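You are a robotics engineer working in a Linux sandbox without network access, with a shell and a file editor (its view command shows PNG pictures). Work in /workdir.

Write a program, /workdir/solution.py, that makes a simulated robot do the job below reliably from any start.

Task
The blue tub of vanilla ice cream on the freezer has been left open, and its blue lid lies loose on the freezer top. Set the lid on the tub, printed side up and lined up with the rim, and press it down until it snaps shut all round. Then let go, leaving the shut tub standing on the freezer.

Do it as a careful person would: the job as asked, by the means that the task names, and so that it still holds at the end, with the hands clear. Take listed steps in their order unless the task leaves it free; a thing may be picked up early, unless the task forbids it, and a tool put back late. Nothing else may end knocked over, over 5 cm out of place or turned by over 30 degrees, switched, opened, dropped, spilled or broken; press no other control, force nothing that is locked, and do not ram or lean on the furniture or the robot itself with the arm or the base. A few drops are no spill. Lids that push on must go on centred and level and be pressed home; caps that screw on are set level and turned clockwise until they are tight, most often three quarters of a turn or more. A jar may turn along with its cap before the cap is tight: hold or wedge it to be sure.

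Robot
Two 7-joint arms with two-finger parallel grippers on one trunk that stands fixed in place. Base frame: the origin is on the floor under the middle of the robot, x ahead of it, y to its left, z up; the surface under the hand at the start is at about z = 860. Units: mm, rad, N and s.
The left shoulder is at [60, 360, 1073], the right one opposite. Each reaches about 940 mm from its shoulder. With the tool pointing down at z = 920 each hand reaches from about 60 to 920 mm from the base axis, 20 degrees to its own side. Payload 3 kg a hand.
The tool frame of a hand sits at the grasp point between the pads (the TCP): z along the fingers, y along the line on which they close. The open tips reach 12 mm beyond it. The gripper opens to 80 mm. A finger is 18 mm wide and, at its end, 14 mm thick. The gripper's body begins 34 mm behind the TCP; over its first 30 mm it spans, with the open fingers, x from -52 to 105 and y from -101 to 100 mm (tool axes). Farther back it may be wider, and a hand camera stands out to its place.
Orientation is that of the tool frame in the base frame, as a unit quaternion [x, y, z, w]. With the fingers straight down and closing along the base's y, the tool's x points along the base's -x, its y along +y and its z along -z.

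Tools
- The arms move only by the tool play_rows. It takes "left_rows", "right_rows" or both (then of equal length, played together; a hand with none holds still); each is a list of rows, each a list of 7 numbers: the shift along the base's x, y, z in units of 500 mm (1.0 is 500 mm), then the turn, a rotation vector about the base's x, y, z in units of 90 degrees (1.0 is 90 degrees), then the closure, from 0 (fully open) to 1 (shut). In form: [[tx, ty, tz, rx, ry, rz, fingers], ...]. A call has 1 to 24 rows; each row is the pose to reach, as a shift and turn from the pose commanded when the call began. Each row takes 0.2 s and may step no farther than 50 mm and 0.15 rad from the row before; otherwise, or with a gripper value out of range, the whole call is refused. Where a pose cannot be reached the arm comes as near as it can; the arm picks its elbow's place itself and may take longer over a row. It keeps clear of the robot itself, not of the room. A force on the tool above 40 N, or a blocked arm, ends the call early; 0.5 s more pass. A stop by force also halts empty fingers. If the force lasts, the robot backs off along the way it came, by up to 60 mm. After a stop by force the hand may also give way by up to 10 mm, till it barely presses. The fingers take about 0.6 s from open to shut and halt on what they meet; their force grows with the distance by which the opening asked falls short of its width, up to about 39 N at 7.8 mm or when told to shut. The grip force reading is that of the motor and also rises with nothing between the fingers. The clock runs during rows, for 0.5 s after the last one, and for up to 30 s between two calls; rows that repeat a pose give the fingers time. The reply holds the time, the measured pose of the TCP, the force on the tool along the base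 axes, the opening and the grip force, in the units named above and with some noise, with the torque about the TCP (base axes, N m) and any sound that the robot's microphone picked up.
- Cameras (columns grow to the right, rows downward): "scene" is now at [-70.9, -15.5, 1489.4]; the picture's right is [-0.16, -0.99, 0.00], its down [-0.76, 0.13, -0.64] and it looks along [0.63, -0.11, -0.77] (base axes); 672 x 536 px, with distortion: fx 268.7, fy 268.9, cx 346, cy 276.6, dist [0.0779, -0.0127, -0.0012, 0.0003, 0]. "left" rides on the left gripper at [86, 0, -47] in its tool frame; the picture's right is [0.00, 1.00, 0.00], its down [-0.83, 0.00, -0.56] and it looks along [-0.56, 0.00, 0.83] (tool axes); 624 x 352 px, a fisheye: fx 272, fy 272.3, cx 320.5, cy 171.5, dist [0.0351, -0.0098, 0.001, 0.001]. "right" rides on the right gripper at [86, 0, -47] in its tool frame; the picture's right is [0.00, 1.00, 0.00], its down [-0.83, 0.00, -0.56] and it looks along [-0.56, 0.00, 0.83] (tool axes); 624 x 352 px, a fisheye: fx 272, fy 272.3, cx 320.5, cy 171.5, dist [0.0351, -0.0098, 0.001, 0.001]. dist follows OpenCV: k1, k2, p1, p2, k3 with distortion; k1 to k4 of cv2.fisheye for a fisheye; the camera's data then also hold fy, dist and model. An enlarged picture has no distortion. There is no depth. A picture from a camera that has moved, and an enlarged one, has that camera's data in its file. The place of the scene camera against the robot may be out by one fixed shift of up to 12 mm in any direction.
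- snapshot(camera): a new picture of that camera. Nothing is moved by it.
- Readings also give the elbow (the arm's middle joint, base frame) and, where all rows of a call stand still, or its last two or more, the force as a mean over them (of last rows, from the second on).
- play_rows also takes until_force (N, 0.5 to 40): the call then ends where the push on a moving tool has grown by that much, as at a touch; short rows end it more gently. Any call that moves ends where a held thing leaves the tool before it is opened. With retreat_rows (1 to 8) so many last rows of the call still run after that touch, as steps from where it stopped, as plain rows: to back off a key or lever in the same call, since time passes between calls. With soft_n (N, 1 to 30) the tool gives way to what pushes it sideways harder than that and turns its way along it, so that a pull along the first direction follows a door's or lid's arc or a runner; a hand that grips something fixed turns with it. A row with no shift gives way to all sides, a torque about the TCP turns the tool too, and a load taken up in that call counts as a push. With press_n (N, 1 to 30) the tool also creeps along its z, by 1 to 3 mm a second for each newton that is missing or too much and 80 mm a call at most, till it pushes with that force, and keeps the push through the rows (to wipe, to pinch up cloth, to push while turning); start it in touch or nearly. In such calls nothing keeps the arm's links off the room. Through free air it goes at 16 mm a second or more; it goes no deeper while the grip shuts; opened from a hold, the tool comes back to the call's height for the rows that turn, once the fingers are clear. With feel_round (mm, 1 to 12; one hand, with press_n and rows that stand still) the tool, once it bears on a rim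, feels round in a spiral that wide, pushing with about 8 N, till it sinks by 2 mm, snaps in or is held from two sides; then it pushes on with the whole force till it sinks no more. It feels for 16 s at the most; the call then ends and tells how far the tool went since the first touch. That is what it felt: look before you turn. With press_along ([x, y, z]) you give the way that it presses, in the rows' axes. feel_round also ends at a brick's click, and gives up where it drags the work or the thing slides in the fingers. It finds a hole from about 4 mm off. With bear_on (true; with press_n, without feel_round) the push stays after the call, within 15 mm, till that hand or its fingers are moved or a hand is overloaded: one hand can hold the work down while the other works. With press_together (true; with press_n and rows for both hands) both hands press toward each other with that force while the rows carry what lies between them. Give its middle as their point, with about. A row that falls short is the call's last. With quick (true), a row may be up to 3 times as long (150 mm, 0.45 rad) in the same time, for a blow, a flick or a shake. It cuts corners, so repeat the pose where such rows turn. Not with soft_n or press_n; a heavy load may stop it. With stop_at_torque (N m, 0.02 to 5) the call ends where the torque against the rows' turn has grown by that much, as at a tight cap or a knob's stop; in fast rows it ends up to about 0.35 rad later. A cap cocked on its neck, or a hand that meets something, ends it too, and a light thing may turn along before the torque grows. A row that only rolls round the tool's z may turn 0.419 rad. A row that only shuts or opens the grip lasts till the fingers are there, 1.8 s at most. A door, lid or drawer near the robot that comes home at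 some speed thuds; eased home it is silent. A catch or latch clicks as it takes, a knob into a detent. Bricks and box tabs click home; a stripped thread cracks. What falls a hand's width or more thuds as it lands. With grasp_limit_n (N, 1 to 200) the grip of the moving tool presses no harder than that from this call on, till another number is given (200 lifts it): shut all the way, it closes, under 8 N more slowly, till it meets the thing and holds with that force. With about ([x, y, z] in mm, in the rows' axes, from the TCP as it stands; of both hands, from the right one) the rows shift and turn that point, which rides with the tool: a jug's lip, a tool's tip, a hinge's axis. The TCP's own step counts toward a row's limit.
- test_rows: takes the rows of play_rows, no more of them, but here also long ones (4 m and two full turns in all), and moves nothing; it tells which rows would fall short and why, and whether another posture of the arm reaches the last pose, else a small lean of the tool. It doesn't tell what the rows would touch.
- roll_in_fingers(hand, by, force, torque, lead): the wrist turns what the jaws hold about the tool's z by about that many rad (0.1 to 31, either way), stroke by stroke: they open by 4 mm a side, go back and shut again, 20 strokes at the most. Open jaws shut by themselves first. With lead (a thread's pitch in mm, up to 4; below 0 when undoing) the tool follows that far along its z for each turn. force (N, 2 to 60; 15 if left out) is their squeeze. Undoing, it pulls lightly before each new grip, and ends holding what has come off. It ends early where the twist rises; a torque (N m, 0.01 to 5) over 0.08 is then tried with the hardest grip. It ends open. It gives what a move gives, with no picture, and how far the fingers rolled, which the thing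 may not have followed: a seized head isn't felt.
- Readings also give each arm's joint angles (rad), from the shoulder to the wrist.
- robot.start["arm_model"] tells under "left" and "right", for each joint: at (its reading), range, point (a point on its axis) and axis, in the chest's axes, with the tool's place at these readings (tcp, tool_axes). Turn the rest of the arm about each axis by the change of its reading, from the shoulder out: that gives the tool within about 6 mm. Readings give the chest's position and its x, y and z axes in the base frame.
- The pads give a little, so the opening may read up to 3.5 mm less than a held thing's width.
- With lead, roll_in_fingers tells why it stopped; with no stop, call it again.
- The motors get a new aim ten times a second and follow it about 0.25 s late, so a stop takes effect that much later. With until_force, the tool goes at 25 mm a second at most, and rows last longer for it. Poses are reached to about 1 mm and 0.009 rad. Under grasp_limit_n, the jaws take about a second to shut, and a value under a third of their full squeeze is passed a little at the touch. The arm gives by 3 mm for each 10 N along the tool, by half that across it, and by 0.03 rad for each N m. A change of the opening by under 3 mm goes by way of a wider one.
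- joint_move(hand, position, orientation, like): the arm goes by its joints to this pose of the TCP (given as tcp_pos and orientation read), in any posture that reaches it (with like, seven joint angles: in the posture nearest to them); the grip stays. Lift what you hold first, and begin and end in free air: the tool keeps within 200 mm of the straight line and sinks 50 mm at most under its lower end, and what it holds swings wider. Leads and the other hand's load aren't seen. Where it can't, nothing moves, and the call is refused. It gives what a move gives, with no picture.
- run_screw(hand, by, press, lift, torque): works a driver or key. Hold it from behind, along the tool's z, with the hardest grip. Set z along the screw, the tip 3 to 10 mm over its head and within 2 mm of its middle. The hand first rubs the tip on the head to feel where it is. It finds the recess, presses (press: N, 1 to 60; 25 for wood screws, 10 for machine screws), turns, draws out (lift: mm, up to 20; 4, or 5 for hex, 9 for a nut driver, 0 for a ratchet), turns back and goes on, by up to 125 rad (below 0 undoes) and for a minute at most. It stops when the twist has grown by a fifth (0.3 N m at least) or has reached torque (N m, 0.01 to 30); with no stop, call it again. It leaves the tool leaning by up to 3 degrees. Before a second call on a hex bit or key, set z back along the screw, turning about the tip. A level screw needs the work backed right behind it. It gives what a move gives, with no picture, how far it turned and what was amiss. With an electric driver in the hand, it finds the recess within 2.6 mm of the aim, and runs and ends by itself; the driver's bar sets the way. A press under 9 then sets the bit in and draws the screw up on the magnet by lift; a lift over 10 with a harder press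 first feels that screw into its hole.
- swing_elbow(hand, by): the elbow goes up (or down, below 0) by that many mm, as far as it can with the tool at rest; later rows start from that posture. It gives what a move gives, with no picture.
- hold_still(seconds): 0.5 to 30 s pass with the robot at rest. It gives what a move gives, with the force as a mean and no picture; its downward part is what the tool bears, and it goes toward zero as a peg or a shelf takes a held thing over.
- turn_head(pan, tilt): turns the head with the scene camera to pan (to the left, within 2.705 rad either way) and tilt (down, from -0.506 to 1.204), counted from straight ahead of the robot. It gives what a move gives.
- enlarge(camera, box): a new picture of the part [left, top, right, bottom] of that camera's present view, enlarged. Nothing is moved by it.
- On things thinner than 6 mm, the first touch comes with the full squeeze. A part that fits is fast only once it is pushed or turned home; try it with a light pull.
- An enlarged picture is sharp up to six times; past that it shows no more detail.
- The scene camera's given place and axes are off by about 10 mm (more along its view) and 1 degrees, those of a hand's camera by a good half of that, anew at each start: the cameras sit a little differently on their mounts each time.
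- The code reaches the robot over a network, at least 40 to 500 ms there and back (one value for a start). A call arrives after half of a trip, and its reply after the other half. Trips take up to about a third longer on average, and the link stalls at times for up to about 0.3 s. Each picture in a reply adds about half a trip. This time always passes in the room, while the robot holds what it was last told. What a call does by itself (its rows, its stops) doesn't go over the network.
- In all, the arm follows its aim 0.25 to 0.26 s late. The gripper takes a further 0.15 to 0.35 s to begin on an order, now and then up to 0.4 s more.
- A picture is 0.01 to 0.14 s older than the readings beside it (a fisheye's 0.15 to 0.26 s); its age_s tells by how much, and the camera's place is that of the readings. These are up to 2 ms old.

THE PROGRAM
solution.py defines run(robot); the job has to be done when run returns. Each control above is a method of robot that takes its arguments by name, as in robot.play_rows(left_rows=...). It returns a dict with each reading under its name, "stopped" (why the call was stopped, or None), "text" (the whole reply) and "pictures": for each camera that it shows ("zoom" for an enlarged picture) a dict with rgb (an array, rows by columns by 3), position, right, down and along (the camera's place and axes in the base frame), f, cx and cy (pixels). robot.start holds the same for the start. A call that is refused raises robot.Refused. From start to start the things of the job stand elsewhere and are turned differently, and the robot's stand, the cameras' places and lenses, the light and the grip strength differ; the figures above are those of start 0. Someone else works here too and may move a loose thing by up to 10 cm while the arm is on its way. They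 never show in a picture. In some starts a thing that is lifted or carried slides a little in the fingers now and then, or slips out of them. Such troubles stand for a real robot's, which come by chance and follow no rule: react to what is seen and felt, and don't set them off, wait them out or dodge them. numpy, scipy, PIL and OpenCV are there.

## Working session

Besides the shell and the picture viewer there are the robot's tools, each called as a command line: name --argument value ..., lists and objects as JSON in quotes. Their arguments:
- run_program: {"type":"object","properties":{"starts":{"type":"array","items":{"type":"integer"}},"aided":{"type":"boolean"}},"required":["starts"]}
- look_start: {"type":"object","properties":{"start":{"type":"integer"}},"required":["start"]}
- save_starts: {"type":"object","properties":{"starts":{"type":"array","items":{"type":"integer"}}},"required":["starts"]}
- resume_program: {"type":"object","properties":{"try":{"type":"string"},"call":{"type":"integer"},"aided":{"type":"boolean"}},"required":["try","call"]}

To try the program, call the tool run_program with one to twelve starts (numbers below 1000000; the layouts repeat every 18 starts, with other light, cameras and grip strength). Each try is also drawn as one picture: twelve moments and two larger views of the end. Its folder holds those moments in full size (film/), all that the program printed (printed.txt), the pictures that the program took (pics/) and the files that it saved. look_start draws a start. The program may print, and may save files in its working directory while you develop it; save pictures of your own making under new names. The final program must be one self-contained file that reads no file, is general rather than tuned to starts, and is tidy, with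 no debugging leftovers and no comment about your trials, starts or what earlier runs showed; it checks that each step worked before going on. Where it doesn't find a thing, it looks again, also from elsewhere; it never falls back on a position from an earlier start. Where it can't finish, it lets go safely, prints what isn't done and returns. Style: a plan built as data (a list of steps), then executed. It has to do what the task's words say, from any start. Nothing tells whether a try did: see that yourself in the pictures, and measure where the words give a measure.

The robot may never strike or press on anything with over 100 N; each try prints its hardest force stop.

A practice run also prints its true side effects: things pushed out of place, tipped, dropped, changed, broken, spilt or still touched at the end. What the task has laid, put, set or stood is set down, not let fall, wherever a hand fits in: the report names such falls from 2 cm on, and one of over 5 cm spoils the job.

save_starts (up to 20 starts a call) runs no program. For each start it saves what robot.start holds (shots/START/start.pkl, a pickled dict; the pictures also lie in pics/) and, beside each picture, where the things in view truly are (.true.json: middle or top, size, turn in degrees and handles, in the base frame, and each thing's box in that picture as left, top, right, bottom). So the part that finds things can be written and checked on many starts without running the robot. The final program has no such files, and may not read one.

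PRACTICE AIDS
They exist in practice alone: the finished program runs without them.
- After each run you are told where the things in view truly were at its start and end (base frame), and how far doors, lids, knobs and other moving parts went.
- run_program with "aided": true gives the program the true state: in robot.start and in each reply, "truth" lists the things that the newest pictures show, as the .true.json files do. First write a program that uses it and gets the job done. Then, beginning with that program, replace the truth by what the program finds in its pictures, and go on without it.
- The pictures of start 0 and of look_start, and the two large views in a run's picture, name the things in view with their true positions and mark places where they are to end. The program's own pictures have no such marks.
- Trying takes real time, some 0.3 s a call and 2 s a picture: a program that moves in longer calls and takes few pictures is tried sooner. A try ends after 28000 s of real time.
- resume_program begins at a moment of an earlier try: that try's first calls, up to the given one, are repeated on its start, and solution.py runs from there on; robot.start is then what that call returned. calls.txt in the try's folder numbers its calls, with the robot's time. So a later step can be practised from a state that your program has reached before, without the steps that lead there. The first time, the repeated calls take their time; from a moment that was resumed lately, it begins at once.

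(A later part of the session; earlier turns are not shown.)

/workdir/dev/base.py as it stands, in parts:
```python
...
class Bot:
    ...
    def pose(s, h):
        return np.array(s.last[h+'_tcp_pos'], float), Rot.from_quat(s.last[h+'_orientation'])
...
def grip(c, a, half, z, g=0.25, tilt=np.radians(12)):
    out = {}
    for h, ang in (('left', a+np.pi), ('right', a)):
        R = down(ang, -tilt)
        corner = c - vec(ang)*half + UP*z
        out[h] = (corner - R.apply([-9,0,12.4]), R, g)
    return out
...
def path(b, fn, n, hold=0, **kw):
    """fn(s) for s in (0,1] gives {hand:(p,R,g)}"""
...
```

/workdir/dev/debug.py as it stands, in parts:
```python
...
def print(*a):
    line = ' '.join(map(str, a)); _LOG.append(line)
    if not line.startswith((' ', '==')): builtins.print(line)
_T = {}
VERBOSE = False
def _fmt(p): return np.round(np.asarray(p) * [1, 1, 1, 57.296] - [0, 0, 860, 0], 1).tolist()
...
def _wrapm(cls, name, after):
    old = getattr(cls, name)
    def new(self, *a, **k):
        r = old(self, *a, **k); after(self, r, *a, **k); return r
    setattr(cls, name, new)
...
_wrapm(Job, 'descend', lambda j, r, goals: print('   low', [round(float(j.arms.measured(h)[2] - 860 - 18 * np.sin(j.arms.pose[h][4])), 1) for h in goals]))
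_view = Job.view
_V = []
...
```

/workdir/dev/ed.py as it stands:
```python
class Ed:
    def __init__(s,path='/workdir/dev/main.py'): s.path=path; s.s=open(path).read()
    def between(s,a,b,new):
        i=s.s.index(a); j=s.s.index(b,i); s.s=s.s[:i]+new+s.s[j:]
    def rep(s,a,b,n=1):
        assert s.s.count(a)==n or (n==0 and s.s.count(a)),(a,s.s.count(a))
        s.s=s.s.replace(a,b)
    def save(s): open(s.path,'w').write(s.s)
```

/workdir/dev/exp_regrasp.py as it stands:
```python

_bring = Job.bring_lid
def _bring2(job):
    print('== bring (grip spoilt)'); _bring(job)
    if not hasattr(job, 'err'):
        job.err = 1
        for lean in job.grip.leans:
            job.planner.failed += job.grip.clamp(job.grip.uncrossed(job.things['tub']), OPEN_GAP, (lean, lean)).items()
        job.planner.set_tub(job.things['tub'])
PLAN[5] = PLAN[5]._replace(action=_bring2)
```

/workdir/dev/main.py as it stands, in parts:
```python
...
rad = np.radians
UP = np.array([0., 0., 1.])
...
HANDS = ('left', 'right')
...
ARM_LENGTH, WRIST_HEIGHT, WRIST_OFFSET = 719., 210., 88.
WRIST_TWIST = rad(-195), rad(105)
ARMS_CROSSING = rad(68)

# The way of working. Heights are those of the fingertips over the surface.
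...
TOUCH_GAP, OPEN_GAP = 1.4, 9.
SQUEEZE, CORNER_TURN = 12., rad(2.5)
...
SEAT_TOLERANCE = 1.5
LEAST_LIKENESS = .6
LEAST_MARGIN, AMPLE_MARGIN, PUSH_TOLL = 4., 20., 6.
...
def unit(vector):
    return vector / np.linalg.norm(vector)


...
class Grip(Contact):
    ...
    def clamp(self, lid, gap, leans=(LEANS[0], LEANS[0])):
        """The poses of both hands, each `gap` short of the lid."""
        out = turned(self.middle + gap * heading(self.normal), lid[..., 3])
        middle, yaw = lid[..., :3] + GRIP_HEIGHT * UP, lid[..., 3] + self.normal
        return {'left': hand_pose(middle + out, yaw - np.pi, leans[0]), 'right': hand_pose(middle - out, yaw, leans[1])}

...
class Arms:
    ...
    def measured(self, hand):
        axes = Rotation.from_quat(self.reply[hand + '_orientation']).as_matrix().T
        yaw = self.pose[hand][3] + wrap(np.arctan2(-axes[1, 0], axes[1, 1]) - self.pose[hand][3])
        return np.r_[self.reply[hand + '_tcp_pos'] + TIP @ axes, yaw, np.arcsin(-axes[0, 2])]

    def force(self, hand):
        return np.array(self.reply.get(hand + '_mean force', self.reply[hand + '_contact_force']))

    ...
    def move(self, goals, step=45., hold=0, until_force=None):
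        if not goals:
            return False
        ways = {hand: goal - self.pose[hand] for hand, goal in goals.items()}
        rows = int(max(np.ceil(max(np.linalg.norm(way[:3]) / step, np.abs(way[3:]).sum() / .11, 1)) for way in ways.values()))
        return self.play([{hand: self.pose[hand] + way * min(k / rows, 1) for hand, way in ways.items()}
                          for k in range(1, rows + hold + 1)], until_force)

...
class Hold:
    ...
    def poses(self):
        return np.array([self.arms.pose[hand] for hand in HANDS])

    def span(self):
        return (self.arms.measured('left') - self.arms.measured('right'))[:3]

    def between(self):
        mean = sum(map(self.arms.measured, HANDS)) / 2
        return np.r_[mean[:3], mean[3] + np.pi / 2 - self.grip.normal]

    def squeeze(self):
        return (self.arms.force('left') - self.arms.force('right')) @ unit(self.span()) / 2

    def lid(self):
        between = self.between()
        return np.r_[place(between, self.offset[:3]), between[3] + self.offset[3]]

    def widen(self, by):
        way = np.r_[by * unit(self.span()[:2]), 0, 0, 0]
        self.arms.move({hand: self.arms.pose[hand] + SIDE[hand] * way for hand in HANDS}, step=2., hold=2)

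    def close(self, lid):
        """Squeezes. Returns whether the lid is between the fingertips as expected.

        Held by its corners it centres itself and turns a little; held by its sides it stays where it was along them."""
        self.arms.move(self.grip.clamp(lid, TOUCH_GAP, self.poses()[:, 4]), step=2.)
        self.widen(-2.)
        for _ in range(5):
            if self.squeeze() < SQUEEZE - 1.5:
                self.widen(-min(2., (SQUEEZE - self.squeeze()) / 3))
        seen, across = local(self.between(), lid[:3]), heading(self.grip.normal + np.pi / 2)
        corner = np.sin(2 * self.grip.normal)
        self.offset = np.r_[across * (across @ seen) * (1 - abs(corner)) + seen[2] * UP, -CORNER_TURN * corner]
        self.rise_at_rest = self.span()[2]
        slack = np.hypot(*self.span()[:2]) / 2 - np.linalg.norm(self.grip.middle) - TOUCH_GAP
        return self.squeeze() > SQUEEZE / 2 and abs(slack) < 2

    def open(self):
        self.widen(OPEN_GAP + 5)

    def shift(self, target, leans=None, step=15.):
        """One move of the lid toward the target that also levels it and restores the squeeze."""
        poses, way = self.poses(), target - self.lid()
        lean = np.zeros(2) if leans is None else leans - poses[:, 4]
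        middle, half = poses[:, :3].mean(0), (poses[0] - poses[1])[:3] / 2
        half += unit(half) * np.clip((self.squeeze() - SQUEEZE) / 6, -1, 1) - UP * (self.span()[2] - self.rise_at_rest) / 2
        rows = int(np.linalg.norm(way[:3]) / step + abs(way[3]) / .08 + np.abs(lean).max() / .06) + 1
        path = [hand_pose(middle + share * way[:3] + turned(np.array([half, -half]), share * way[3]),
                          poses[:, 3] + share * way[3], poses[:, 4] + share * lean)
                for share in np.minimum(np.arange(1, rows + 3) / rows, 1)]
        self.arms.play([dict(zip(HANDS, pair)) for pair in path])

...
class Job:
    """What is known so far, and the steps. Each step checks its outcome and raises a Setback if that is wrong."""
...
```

```bash
cd /workdir && cat > /tmp/e1.py <<'EOF'
import sys; sys.path.insert(0,'dev')
from ed import Ed
e=Ed()
e.rep("LEAST_LIKENESS = .6","LEAST_LIKENESS = .7")
e.rep("WRIST_TWIST = rad(-195), rad(105)\n","WRIST_TWIST = rad(-195), rad(105)\nWRIST_GIVE = .03\n")
e.between("    def widen(self, by):","        seen, across = local","""    def imbalance(self):
        \"\"\"The torque that arises where only one fingertip of each hand bears. The lid would then roll out of the hold.\"\"\"
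        return (self.arms.reply['left_torque'][2] - self.arms.reply['right_torque'][2]) / 2

    def changed(self, wider, higher=0., turn=0.):
        \"\"\"The commanded poses with this change for the left hand and its opposite for the right.\"\"\"
        change = np.r_[wider * unit(self.span()[:2]), higher, turn, 0]
        return self.poses() + [change, -change]

    def corrected(self, higher=0.):
        return self.changed(np.clip((self.squeeze() - SQUEEZE) / 4, -2, 1), higher, WRIST_GIVE * self.imbalance())

    def close(self, lid):
        \"\"\"Squeezes. Returns whether the lid is between the fingertips as expected.

        Held by its corners it centres itself and turns a little; held by its sides it stays where it was along them.\"\"\"
        self.arms.move(self.grip.clamp(lid, TOUCH_GAP, self.poses()[:, 4]), step=2.)
        for _ in range(9):
            self.arms.move(dict(zip(HANDS, self.corrected())), hold=2)
            if abs(self.squeeze() - SQUEEZE) < 1.5 and abs(self.imbalance()) < .08:
                break
        else:
            return False
""")
e.rep("        return self.squeeze() > SQUEEZE / 2 and abs(slack) < 2\n","        return abs(slack) < 2\n")
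e.rep("        self.widen(OPEN_GAP + 5)\n","        self.arms.move(dict(zip(HANDS, self.changed(OPEN_GAP + 5))), step=2.)\n")
e.rep("""        poses, way = self.poses(), target - self.lid()
""","""        poses, way = self.corrected((self.rise_at_rest - self.span()[2]) / 2), target - self.lid()
""")
e.rep("        half += unit(half) * np.clip((self.squeeze() - SQUEEZE) / 6, -1, 1) - UP * (self.span()[2] - self.rise_at_rest) / 2\n","")
e.save()
s=open('dev/debug.py').read()
s=s.replace("_view = Job.view","""def _both(a, r, path, *x, **k):
    if len(path[0]) == 2 and (VERBOSE or 0) and a.pose['left'][2] < 1040:
        l, rr = a.measured('left'), a.measured('right'); u = unit((l - rr)[:3]); t = _T.get('lid')
        print(f"      2h z {l[2]-860:.1f} {rr[2]-860:.1f} cmd {a.pose['left'][2]-860:.1f} {a.pose['right'][2]-860:.1f} F {(a.force('left')-a.force('right'))@u/2:.1f} Fz {a.force('left')[2]:.1f} {a.force('right')[2]:.1f} T {a.reply['left_torque'][2]:.2f} {a.reply['right_torque'][2]:.2f} half {np.linalg.norm((l-rr)[:2])/2:.1f} dyaw {np.degrees(l[3]+np.pi-rr[3]):.1f} tilt {t and t['tilt']} {t and t['foot_top_z']}")
_wrapm(Arms, 'play', _both)
_view = Job.view""").replace("VERBOSE = False","VERBOSE = True")
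import re
s=re.sub(r"_wrapm\(Hold, 'shift'.*\n","",s)
open('dev/debug.py','w').write(s)
EOF
python3 /tmp/e1.py; cat dev/main.py dev/debug.py dev/exp_regrasp.py > solution.py; python3 -c "import solution"
```

```text
(no output)
```

run_program --starts '[50,42]' --aided true

```text
start 50: the program ran to its end; ended at 267 s after 157 calls; force stops 0; side effects: none; picture: runs/037_start50/film.png
truly, at the start (base frame, mm): ice cream tub middle [709.0, 144.0, 905.0], turned 107.0 degrees; lid middle [700.0, -200.0, 865.0], turned -90.0 degrees
truly, at the end (base frame, mm): ice cream tub middle [710.0, 141.0, 905.0], turned 107.0 degrees; lid middle [709.0, 142.0, 949.0], turned -73.0 degrees
truly, parts that move: left chest thermostat dial turns from 0 (shut) to 180 (open) degrees: 90 at the start, 90 to 90 on the way, 90 at the end; left freezer lid turns from 0 (shut) to 56 (open) degrees: -0 at the start, -0 to -0 on the way, -0 at the end; left carton flap turns from 0 (shut) to 190 (open) degrees: 234.1 at the start, 234.1 to 234.1 on the way, 234.1 at the end; front carton flap turns from 0 (shut) to 190 (open) degrees: 255.9 at the start, 255.9 to 255.9 on the way, 255.9 at the end
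Could not set the lid on the rim: the tub now stands out of reach of this grip
The tub is shut.

start 42: the program ran to its end; ended at 301 s after 156 calls; force stops 0; side effects: none; picture: runs/037_start42/film.png
truly, at the start (base frame, mm): ice cream tub middle [667.0, 57.0, 905.0], turned 118.0 degrees
truly, at the end (base frame, mm): ice cream tub middle [668.0, 57.0, 905.0], turned 118.0 degrees; lid middle [668.0, 58.0, 949.0], turned -64.0 degrees
truly, parts that move: left chest thermostat dial turns from 0 (shut) to 180 (open) degrees: 90 at the start, 90 to 90 on the way, 90 at the end; left freezer lid turns from 0 (shut) to 56 (open) degrees: -0 at the start, -0 to -0 on the way, -0 at the end; left carton flap turns from 0 (shut) to 190 (open) degrees: 234.1 at the start, 234.1 to 234.1 on the way, 234.1 at the end; front carton flap turns from 0 (shut) to 190 (open) degrees: 255.9 at the start, 255.9 to 255.9 on the way, 255.9 at the end
Could not set the lid on the rim: the tub now stands out of reach of this grip
The tub is shut.
```

```bash
cd /workdir && for s in 50 42; do grep "2h\|close\|held\|Could" runs/037_start$s/log.txt | cut -c4-150 | head -62; echo; done
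```

```text
   2h z 140.2 140.6 cmd 139.6 139.6 F 0.2 Fz 1.6 0.8 T -0.03 0.00 half 91.9 dyaw 0.2 tilt 0 [860.0, 869.0]
   2h z 138.7 140.1 cmd 139.6 139.6 F 0.2 Fz -0.5 0.4 T 0.00 -0.02 half 92.5 dyaw 0.2 tilt 0 [860.0, 869.0]
   2h z 21.2 19.9 cmd 19.9 19.9 F -0.9 Fz -0.4 0.1 T 0.01 0.02 half 93.8 dyaw 0.2 tilt 0 [860.0, 869.0]
   2h z 20.0 19.8 cmd 19.9 19.9 F 0.2 Fz 0.1 0.0 T 0.01 0.00 half 91.6 dyaw -0.3 tilt 0 [860.0, 869.0]
   2h z 6.9 7.2 cmd 7.9 7.9 F -0.1 Fz 0.3 -1.0 T 0.00 -0.01 half 90.5 dyaw -0.3 tilt 0 [860.0, 869.0]
   2h z 5.4 6.2 cmd 5.9 5.9 F 0.2 Fz -0.3 -0.1 T -0.01 -0.04 half 88.4 dyaw -0.3 tilt 0 [860.0, 869.0]
   2h z 6.2 6.3 cmd 5.9 5.9 F 0.6 Fz -1.1 -0.7 T 0.01 -0.03 half 85.4 dyaw -0.3 tilt 0 [860.0, 869.0]
   2h z 6.2 6.7 cmd 5.9 5.9 F 2.5 Fz 0.3 -0.2 T -0.08 0.06 half 84.1 dyaw -0.4 tilt 0 [860.0, 870.0]
   2h z 6.2 7.0 cmd 5.9 5.9 F 6.3 Fz 1.3 0.1 T -0.21 0.05 half 83.9 dyaw -0.5 tilt 0 [860.0, 870.0]
   2h z 6.1 6.3 cmd 5.9 5.9 F 9.1 Fz 1.9 0.9 T -0.30 0.11 half 83.8 dyaw -0.6 tilt 0 [860.0, 870.0]
   2h z 6.2 6.2 cmd 5.9 5.9 F 9.0 Fz 3.3 1.4 T -0.27 0.06 half 83.5 dyaw -1.5 tilt 0 [860.0, 870.0]
   2h z 6.2 6.2 cmd 5.9 5.9 F 10.5 Fz 3.6 0.0 T -0.26 -0.08 half 83.4 dyaw -1.7 tilt 0 [860.0, 870.0]
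   2h z 6.2 6.3 cmd 5.9 5.9 F 10.2 Fz 3.4 0.0 T -0.20 0.00 half 83.4 dyaw -1.7 tilt 0 [860.0, 870.0]
   2h z 5.8 6.7 cmd 5.9 5.9 F 10.6 Fz 3.5 0.3 T -0.16 -0.14 half 83.4 dyaw -1.8 tilt 0 [860.0, 870.0]
close True grip 0 F 10.6 slack 0.05 offset [0.0, 2.08, -6.69, -0.0] dz -0.8
   2h z 138.3 139.6 cmd 139.6 139.6 F 11.7 Fz 0.4 0.4 T -0.01 -0.04 half 83.2 dyaw -2.1 tilt 0 [992.0, 1003.0]
   2h z 145.6 144.9 cmd 145.8 145.4 F 11.3 Fz 0.1 -0.1 T -0.04 -0.07 half 83.4 dyaw -2.1 tilt 0 [999.0, 1009.0]
   2h z 151.9 153.7 cmd 153.3 154.4 F 11.9 Fz -0.2 0.1 T -0.25 -0.14 half 83.1 dyaw -2.0 tilt 1 [1005.0, 1017.0]
   2h z 161.1 162.7 cmd 162.7 162.8 F 13.0 Fz -0.1 -0.1 T -0.14 -0.19 half 83.2 dyaw -2.1 tilt 0 [1015.0, 1026.0]
   2h z 171.7 172.4 cmd 171.1 170.5 F 11.0 Fz 0.1 0.3 T -0.03 0.02 half 83.1 dyaw -2.0 tilt 0 [1025.0, 1036.0]
held [709.7, 143.7, 165.2, 108.0]  err [-1.3, -0.3, 0.2, -1.0]
ld not set the lid on the rim: the tub now stands out of reach of this grip
   2h z 138.6 139.7 cmd 139.0 138.9 F 11.9 Fz -0.3 0.1 T 0.02 0.09 half 83.3 dyaw -1.9 tilt 0 [992.0, 1003.0]
   2h z 137.3 139.7 cmd 139.3 139.0 F 12.6 Fz -0.4 0.1 T -0.14 -0.14 half 83.2 dyaw -2.0 tilt 1 [991.0, 1003.0]
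   2h z 138.1 141.0 cmd 141.2 139.2 F 14.6 Fz -0.2 0.2 T -0.02 -0.17 half 83.2 dyaw -2.2 tilt 1 [992.0, 1004.0]
   2h z 139.8 141.3 cmd 142.4 138.4 F 14.8 Fz -0.2 0.5 T -0.14 -0.10 half 83.2 dyaw -2.0 tilt 1 [994.0, 1005.0]
   2h z 137.9 138.3 cmd 142.2 137.5 F 14.8 Fz -0.0 -0.2 T -0.15 -0.20 half 83.2 dyaw -2.2 tilt 0 [992.0, 1002.0]
   2h z 14.4 17.2 cmd 18.1 13.9 F 11.2 Fz -0.5 -0.1 T -0.23 -0.35 half 83.4 dyaw -2.3 tilt 1 [868.0, 880.0]
   2h z 6.5 6.1 cmd 9.5 3.4 F 13.7 Fz 0.1 -0.1 T -0.23 -0.13 half 83.3 dyaw -2.0 tilt 0 [860.0, 870.0]
   2h z 9.5 3.6 cmd 9.5 3.4 F -0.5 Fz 0.1 0.0 T 0.01 0.03 half 92.7 dyaw -2.2 tilt 0 [860.0, 869.0]
   2h z 139.9 140.5 cmd 139.6 139.6 F -0.3 Fz -0.5 -1.3 T 0.00 0.00 half 94.4 dyaw -2.2 tilt 0 [860.0, 869.0]
   2h z 142.0 140.4 cmd 139.6 139.6 F 0.3 Fz 0.1 0.6 T 0.02 0.07 half 84.7 dyaw 0.4 tilt 0 [860.0, 869.0]
   2h z 140.9 140.4 cmd 139.6 139.6 F -0.3 Fz 0.2 -0.5 T 0.01 0.00 half 83.8 dyaw -0.2 tilt 0 [860.0, 869.0]
   2h z 20.8 18.9 cmd 19.9 19.9 F -0.3 Fz 0.1 -0.1 T 0.01 -0.01 half 81.7 dyaw -0.2 tilt 0 [860.0, 869.0]
   2h z 19.6 20.5 cmd 19.9 19.9 F -0.2 Fz -0.8 -0.2 T -0.01 0.01 half 81.8 dyaw 0.5 tilt 0 [860.0, 869.0]
   2h z 6.1 9.0 cmd 7.9 7.9 F 0.1 Fz 0.6 -0.6 T 0.00 -0.03 half 81.7 dyaw 0.4 tilt 0 [860.0, 869.0]
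   2h z 7.4 6.2 cmd 5.9 5.9 F -0.4 Fz 0.1 0.5 T 0.00 -0.01 half 77.5 dyaw -0.1 tilt 0 [860.0, 869.0]
   2h z 6.5 6.0 cmd 5.9 5.9 F 1.5 Fz -0.2 -0.8 T -0.08 -0.06 half 75.6 dyaw -0.1 tilt 0 [860.0, 870.0]
   2h z 6.3 6.9 cmd 5.9 5.9 F 6.1 Fz 0.6 -0.1 T -0.22 -0.24 half 74.7 dyaw 0.1 tilt 0 [860.0, 871.0]
   2h z 6.3 6.8 cmd 5.9 5.9 F 9.1 Fz 0.8 0.2 T -0.32 -0.32 half 74.4 dyaw 0.1 tilt 0 [860.0, 870.0]
   2h z 6.3 7.7 cmd 5.9 5.9 F 10.5 Fz 2.0 -0.3 T -0.37 -0.36 half 74.3 dyaw 0.3 tilt 1 [860.0, 871.0]
close True grip -45 F 10.5 slack 1.19 offset [0.0, 0.0, -7.42, 2.5] dz -1.5
   2h z 139.2 140.4 cmd 139.6 139.6 F 12.8 Fz -0.2 0.4 T -0.43 -0.43 half 74.1 dyaw 0.3 tilt 2 [991.0, 1007.0]
   2h z 145.3 147.2 cmd 145.4 145.6 F 11.4 Fz -0.1 0.4 T -0.44 -0.40 half 74.2 dyaw 0.2 tilt 2 [997.0, 1013.0]
   2h z 153.5 153.7 cmd 151.7 151.5 F 9.8 Fz -0.3 -0.1 T -0.34 -0.34 half 74.4 dyaw 0.7 tilt 2 [1005.0, 1020.0]
   2h z 154.5 156.2 cmd 155.9 157.1 F 10.3 Fz -0.2 0.0 T -0.32 -0.31 half 74.2 dyaw 0.5 tilt 2 [1006.0, 1022.0]
   2h z 165.1 165.0 cmd 165.2 166.2 F 8.5 Fz 0.4 -0.0 T -0.13 -0.28 half 74.3 dyaw 0.4 tilt 2 [1016.0, 1031.0]
   2h z 170.1 172.8 cmd 170.2 172.6 F 11.4 Fz -0.3 -0.0 T -0.07 -0.12 half 73.9 dyaw 0.8 tilt 2 [1022.0, 1038.0]
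held [710.2, 144.3, 164.1, 107.5]  err [-0.8, 0.3, 2.1, -0.5]
   2h z 106.8 109.8 cmd 107.2 108.4 F 11.5 Fz -0.5 -0.1 T -0.21 -0.21 half 73.9 dyaw 0.8 tilt 2 [959.0, 975.0]
   2h z 98.9 99.1 cmd 99.7 99.3 F 11.8 Fz -0.3 -0.1 T -0.21 -0.24 half 73.9 dyaw 0.8 tilt 2 [950.0, 966.0]
   2h z 98.8 101.9 cmd 100.0 100.9 F 12.2 Fz -0.3 0.3 T -0.23 -0.22 half 73.9 dyaw 0.6 tilt 2 [951.0, 967.0]
   2h z 100.0 99.7 cmd 100.4 99.7 F 11.2 Fz -0.1 -0.1 T -0.18 -0.21 half 73.9 dyaw 0.6 tilt 2 [951.0, 966.0]
   2h z 99.7 101.0 cmd 99.7 100.7 F 12.0 Fz -0.1 -0.2 T -0.27 -0.12 half 73.9 dyaw 0.9 tilt 2 [951.0, 967.0]
   2h z 99.3 100.6 cmd 99.3 100.4 F 11.6 Fz -0.1 -0.0 T -0.21 -0.20 half 73.7 dyaw 0.8 tilt 2 [950.0, 967.0]
held [709.7, 143.8, 92.3, 107.4]  err [-0.3, -0.2, 2.3, -0.6]
   2h z 92.7 93.3 cmd 91.8 93.6 F 11.3 Fz 0.1 1.3 T -0.07 -0.22 half 73.8 dyaw 0.5 tilt 2 [944.0, 959.0]
held [709.9, 144.2, 85.6, 107.1]  err [-0.1, 0.2, 1.6, 0.1]
   2h z 92.5 94.7 cmd 91.8 93.6 F -0.2 Fz 1.0 -0.6 T 0.00 -0.01 half 82.2 dyaw -0.1 tilt 2 [943.0, 959.0]
   2h z 140.3 141.8 cmd 139.6 139.6 F -0.8 Fz 0.5 -0.4 T 0.04 -0.01 half 82.6 dyaw -0.1 tilt 2 [943.0, 959.0]

   2h z 140.8 139.3 cmd 140.0 140.0 F 0.0 Fz 0.7 0.7 T -0.02 -0.01 half 90.8 dyaw 0.0 tilt 0 [860.0, 869.0]
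   2h z 139.6 139.7 cmd 140.0 140.0 F 0.2 Fz -0.3 0.0 T 0.00 0.01 half 90.7 dyaw 0.0 tilt 0 [860.0, 869.0]
   2h z 21.0 20.4 cmd 20.3 20.3 F 0.1 Fz 0.1 0.1 T 0.01 0.04 half 90.2 dyaw 0.0 tilt 0 [860.0, 869.0]
   2h z 20.5 20.6 cmd 20.3 20.3 F 0.6 Fz 0.5 0.7 T -0.01 -0.02 half 92.8 dyaw 0.0 tilt 0 [860.0, 869.0]
   2h z 8.8 7.5 cmd 8.3 8.3 F -0.7 Fz 0.0 -0.5 T -0.01 0.00 half 93.4 dyaw 0.0 tilt 0 [860.0, 869.0]
   2h z 6.1 6.7 cmd 6.3 6.3 F -0.2 Fz -0.4 0.2 T 0.00 0.01 half 88.0 dyaw 0.0 tilt 0 [860.0, 869.0]
   2h z 5.6 6.5 cmd 6.3 6.3 F 0.3 Fz -0.6 -0.5 T 0.03 0.00 half 85.2 dyaw -0.1 tilt 0 [860.0, 869.0]
   2h z 5.8 7.9 cmd 6.3 6.3 F 2.9 Fz 0.5 -0.1 T 0.07 -0.02 half 83.8 dyaw 0.1 tilt 0 [860.0, 871.0]
   2h z 5.4 8.0 cmd 6.3 6.3 F 7.8 Fz 0.8 -0.1 T -0.03 0.02 half 83.6 dyaw 0.4 tilt 0 [860.0, 871.0]
   2h z 5.6 9.2 cmd 6.3 6.3 F 9.5 Fz 1.7 0.1 T -0.08 -0.04 half 83.5 dyaw 0.6 tilt 1 [860.0, 872.0]
   2h z 5.6 9.2 cmd 6.3 6.3 F 10.2 Fz 1.9 0.3 T -0.11 0.02 half 83.4 dyaw 0.6 tilt 1 [860.0, 872.0]
   2h z 5.6 9.3 cmd 6.3 6.3 F 12.4 Fz 2.6 0.4 T -0.16 -0.06 half 83.4 dyaw 0.4 tilt 1 [860.0, 872.0]
close True grip 0 F 12.4 slack 0.06 offset [0.0, 0.9, -7.42, -0.0] dz -3.7
   2h z 136.1 140.9 cmd 140.0 140.0 F 11.3 Fz -0.5 0.6 T -0.02 -0.14 half 83.4 dyaw 0.3 tilt 1 [990.0, 1004.0]
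   2h z 145.1 148.7 cmd 148.2 147.1 F 11.7 Fz -0.1 0.5 T -0.03 -0.14 half 83.4 dyaw 0.3 tilt 1 [999.0, 1012.0]
   2h z 155.7 156.3 cmd 156.3 155.2 F 12.2 Fz -0.3 0.0 T -0.01 -0.12 half 83.3 dyaw 0.4 tilt 0 [1009.0, 1020.0]
   2h z 160.2 164.9 cmd 161.8 163.8 F 12.5 Fz -0.3 0.3 T -0.16 -0.03 half 83.3 dyaw 0.7 tilt 1 [1014.0, 1028.0]
   2h z 167.0 174.0 cmd 171.0 171.9 F 12.2 Fz -0.4 0.6 T -0.09 -0.06 half 83.3 dyaw 0.4 tilt 2 [1021.0, 1038.0]
held [668.4, 55.7, 163.1, 118.1]  err [-0.6, -0.3, 2.1, -0.9]
ld not set the lid on the rim: the tub now stands out of reach of this grip
   2h z 140.9 142.1 cmd 143.2 140.7 F 8.6 Fz -0.3 -0.3 T -0.09 -0.16 half 83.5 dyaw 0.3 tilt 0 [995.0, 1006.0]
   2h z 139.2 144.2 cmd 141.9 141.9 F 13.9 Fz -0.7 0.4 T -0.05 0.00 half 83.4 dyaw 0.6 tilt 1 [993.0, 1008.0]
   2h z 139.8 143.4 cmd 142.1 140.8 F 15.5 Fz -0.2 0.3 T -0.08 -0.11 half 83.2 dyaw 0.6 tilt 1 [994.0, 1007.0]
   2h z 138.3 141.2 cmd 141.6 140.4 F 11.6 Fz -0.3 0.2 T 0.01 -0.02 half 83.3 dyaw 0.4 tilt 1 [992.0, 1005.0]
   2h z 13.3 19.3 cmd 16.9 16.4 F 11.2 Fz -0.6 0.5 T -0.04 0.03 half 83.1 dyaw 0.4 tilt 2 [867.0, 883.0]
   2h z 6.4 9.1 cmd 9.2 6.3 F 12.6 Fz -0.2 0.1 T -0.06 -0.01 half 83.2 dyaw 0.5 tilt 1 [860.0, 873.0]
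   2h z 8.9 5.7 cmd 9.2 6.3 F -0.2 Fz -0.5 0.5 T 0.02 -0.01 half 92.8 dyaw 0.4 tilt 0 [860.0, 869.0]
   2h z 139.2 140.3 cmd 140.0 140.0 F 0.2 Fz -1.2 0.2 T 0.01 0.00 half 93.1 dyaw 0.5 tilt 0 [860.0, 869.0]
   2h z 137.4 140.4 cmd 140.0 140.0 F 0.3 Fz -0.4 -0.1 T 0.01 0.02 half 81.7 dyaw 0.1 tilt 0 [860.0, 869.0]
   2h z 136.5 140.6 cmd 140.0 140.0 F -0.1 Fz 0.0 0.1 T -0.01 -0.01 half 81.4 dyaw -0.0 tilt 0 [860.0, 869.0]
   2h z 20.2 20.1 cmd 20.3 20.3 F -0.0 Fz 0.4 -0.3 T 0.01 -0.03 half 81.4 dyaw 0.1 tilt 0 [860.0, 869.0]
   2h z 20.1 21.0 cmd 20.3 20.3 F 0.3 Fz -0.8 -0.6 T 0.01 0.00 half 82.0 dyaw 0.0 tilt 0 [860.0, 869.0]
   2h z 7.3 9.5 cmd 8.3 8.3 F -0.1 Fz -0.7 0.1 T 0.01 0.01 half 82.2 dyaw 0.1 tilt 0 [860.0, 869.0]
   2h z 7.8 6.4 cmd 6.3 6.3 F -0.4 Fz 0.4 -0.5 T 0.00 0.04 half 77.7 dyaw -0.0 tilt 0 [860.0, 869.0]
   2h z 6.5 6.6 cmd 6.3 6.3 F 2.9 Fz 0.2 0.4 T -0.14 -0.12 half 75.6 dyaw 0.0 tilt 0 [860.0, 870.0]
   2h z 6.2 6.2 cmd 6.3 6.3 F 7.6 Fz 0.1 -0.2 T -0.26 -0.24 half 75.2 dyaw -0.0 tilt 0 [860.0, 870.0]
   2h z 6.3 6.7 cmd 6.3 6.3 F 9.7 Fz 0.6 0.0 T -0.34 -0.30 half 74.9 dyaw -0.0 tilt 0 [860.0, 870.0]
   2h z 6.4 6.9 cmd 6.3 6.3 F 11.3 Fz 1.2 -0.2 T -0.35 -0.36 half 74.6 dyaw 0.2 tilt 0 [860.0, 870.0]
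close True grip -45 F 11.3 slack 1.49 offset [-0.0, -0.0, -6.62, 2.5] dz -0.6
   2h z 138.9 140.2 cmd 140.0 140.0 F 11.5 Fz -0.0 0.4 T -0.37 -0.36 half 74.3 dyaw 0.4 tilt 1 [992.0, 1004.0]
   2h z 145.5 145.1 cmd 146.2 145.5 F 10.9 Fz 0.3 -0.1 T -0.36 -0.35 half 74.6 dyaw 0.4 tilt 1 [998.0, 1009.0]
   2h z 154.9 152.9 cmd 154.1 154.3 F 9.3 Fz 0.3 -0.4 T -0.30 -0.33 half 74.7 dyaw 0.1 tilt 1 [1006.0, 1019.0]
   2h z 161.7 164.0 cmd 161.0 163.7 F 11.5 Fz -0.1 0.3 T -0.34 -0.38 half 74.2 dyaw 0.6 tilt 1 [1014.0, 1028.0]
   2h z 169.1 170.0 cmd 169.4 170.3 F 11.9 Fz 0.1 0.1 T -0.34 -0.40 half 74.2 dyaw 0.5 tilt 2 [1021.0, 1035.0]
held [666.7, 56.3, 163.0, 118.5]  err [-0.3, 0.3, 2.0, -0.5]
   2h z 107.5 106.4 cmd 107.7 108.1 F 11.1 Fz -0.4 -0.3 T -0.30 -0.34 half 74.3 dyaw 0.4 tilt 2 [958.0, 973.0]
   2h z 98.9 101.4 cmd 99.5 101.6 F 10.9 Fz -0.0 0.0 T -0.34 -0.37 half 74.1 dyaw 0.8 tilt 2 [951.0, 966.0]
   2h z 99.9 99.0 cmd 100.0 100.2 F 11.1 Fz 0.3 -0.1 T -0.34 -0.37 half 74.3 dyaw 0.8 tilt 2 [950.0, 966.0]
   2h z 99.4 100.0 cmd 99.4 101.1 F 11.3 Fz -0.1 0.2 T -0.29 -0.33 half 74.1 dyaw 0.8 tilt 2 [951.0, 965.0]
   2h z 98.5 100.6 cmd 99.3 101.0 F 11.8 Fz -0.2 0.2 T -0.33 -0.37 half 74.0 dyaw 1.0 tilt 2 [951.0, 965.0]
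   2h z 99.0 99.7 cmd 100.2 100.3 F 11.1 Fz 0.1 -0.5 T -0.34 -0.40 half 74.3 dyaw 1.0 tilt 2 [951.0, 965.0]
held [666.6, 57.7, 92.7, 117.5]  err [-0.4, -0.3, 1.7, -0.5]
   2h z 92.6 92.4 cmd 93.1 93.1 F 11.1 Fz -0.3 -0.0 T -0.41 -0.40 half 74.2 dyaw 0.9 tilt 1 [944.0, 957.0]
held [666.9, 57.1, 85.9, 117.5]  err [-0.1, 0.1, 1.9, -0.5]
   2h z 93.2 92.3 cmd 93.1 93.1 F 0.1 Fz -0.8 0.6 T 0.01 0.02 half 82.1 dyaw 0.2 tilt 0 [945.0, 954.0]
   2h z 139.6 137.3 cmd 140.0 140.0 F 0.1 Fz -0.3 -0.8 T -0.03 -0.01 half 83.1 dyaw 0.4 tilt 0 [945.0, 954.0]
```

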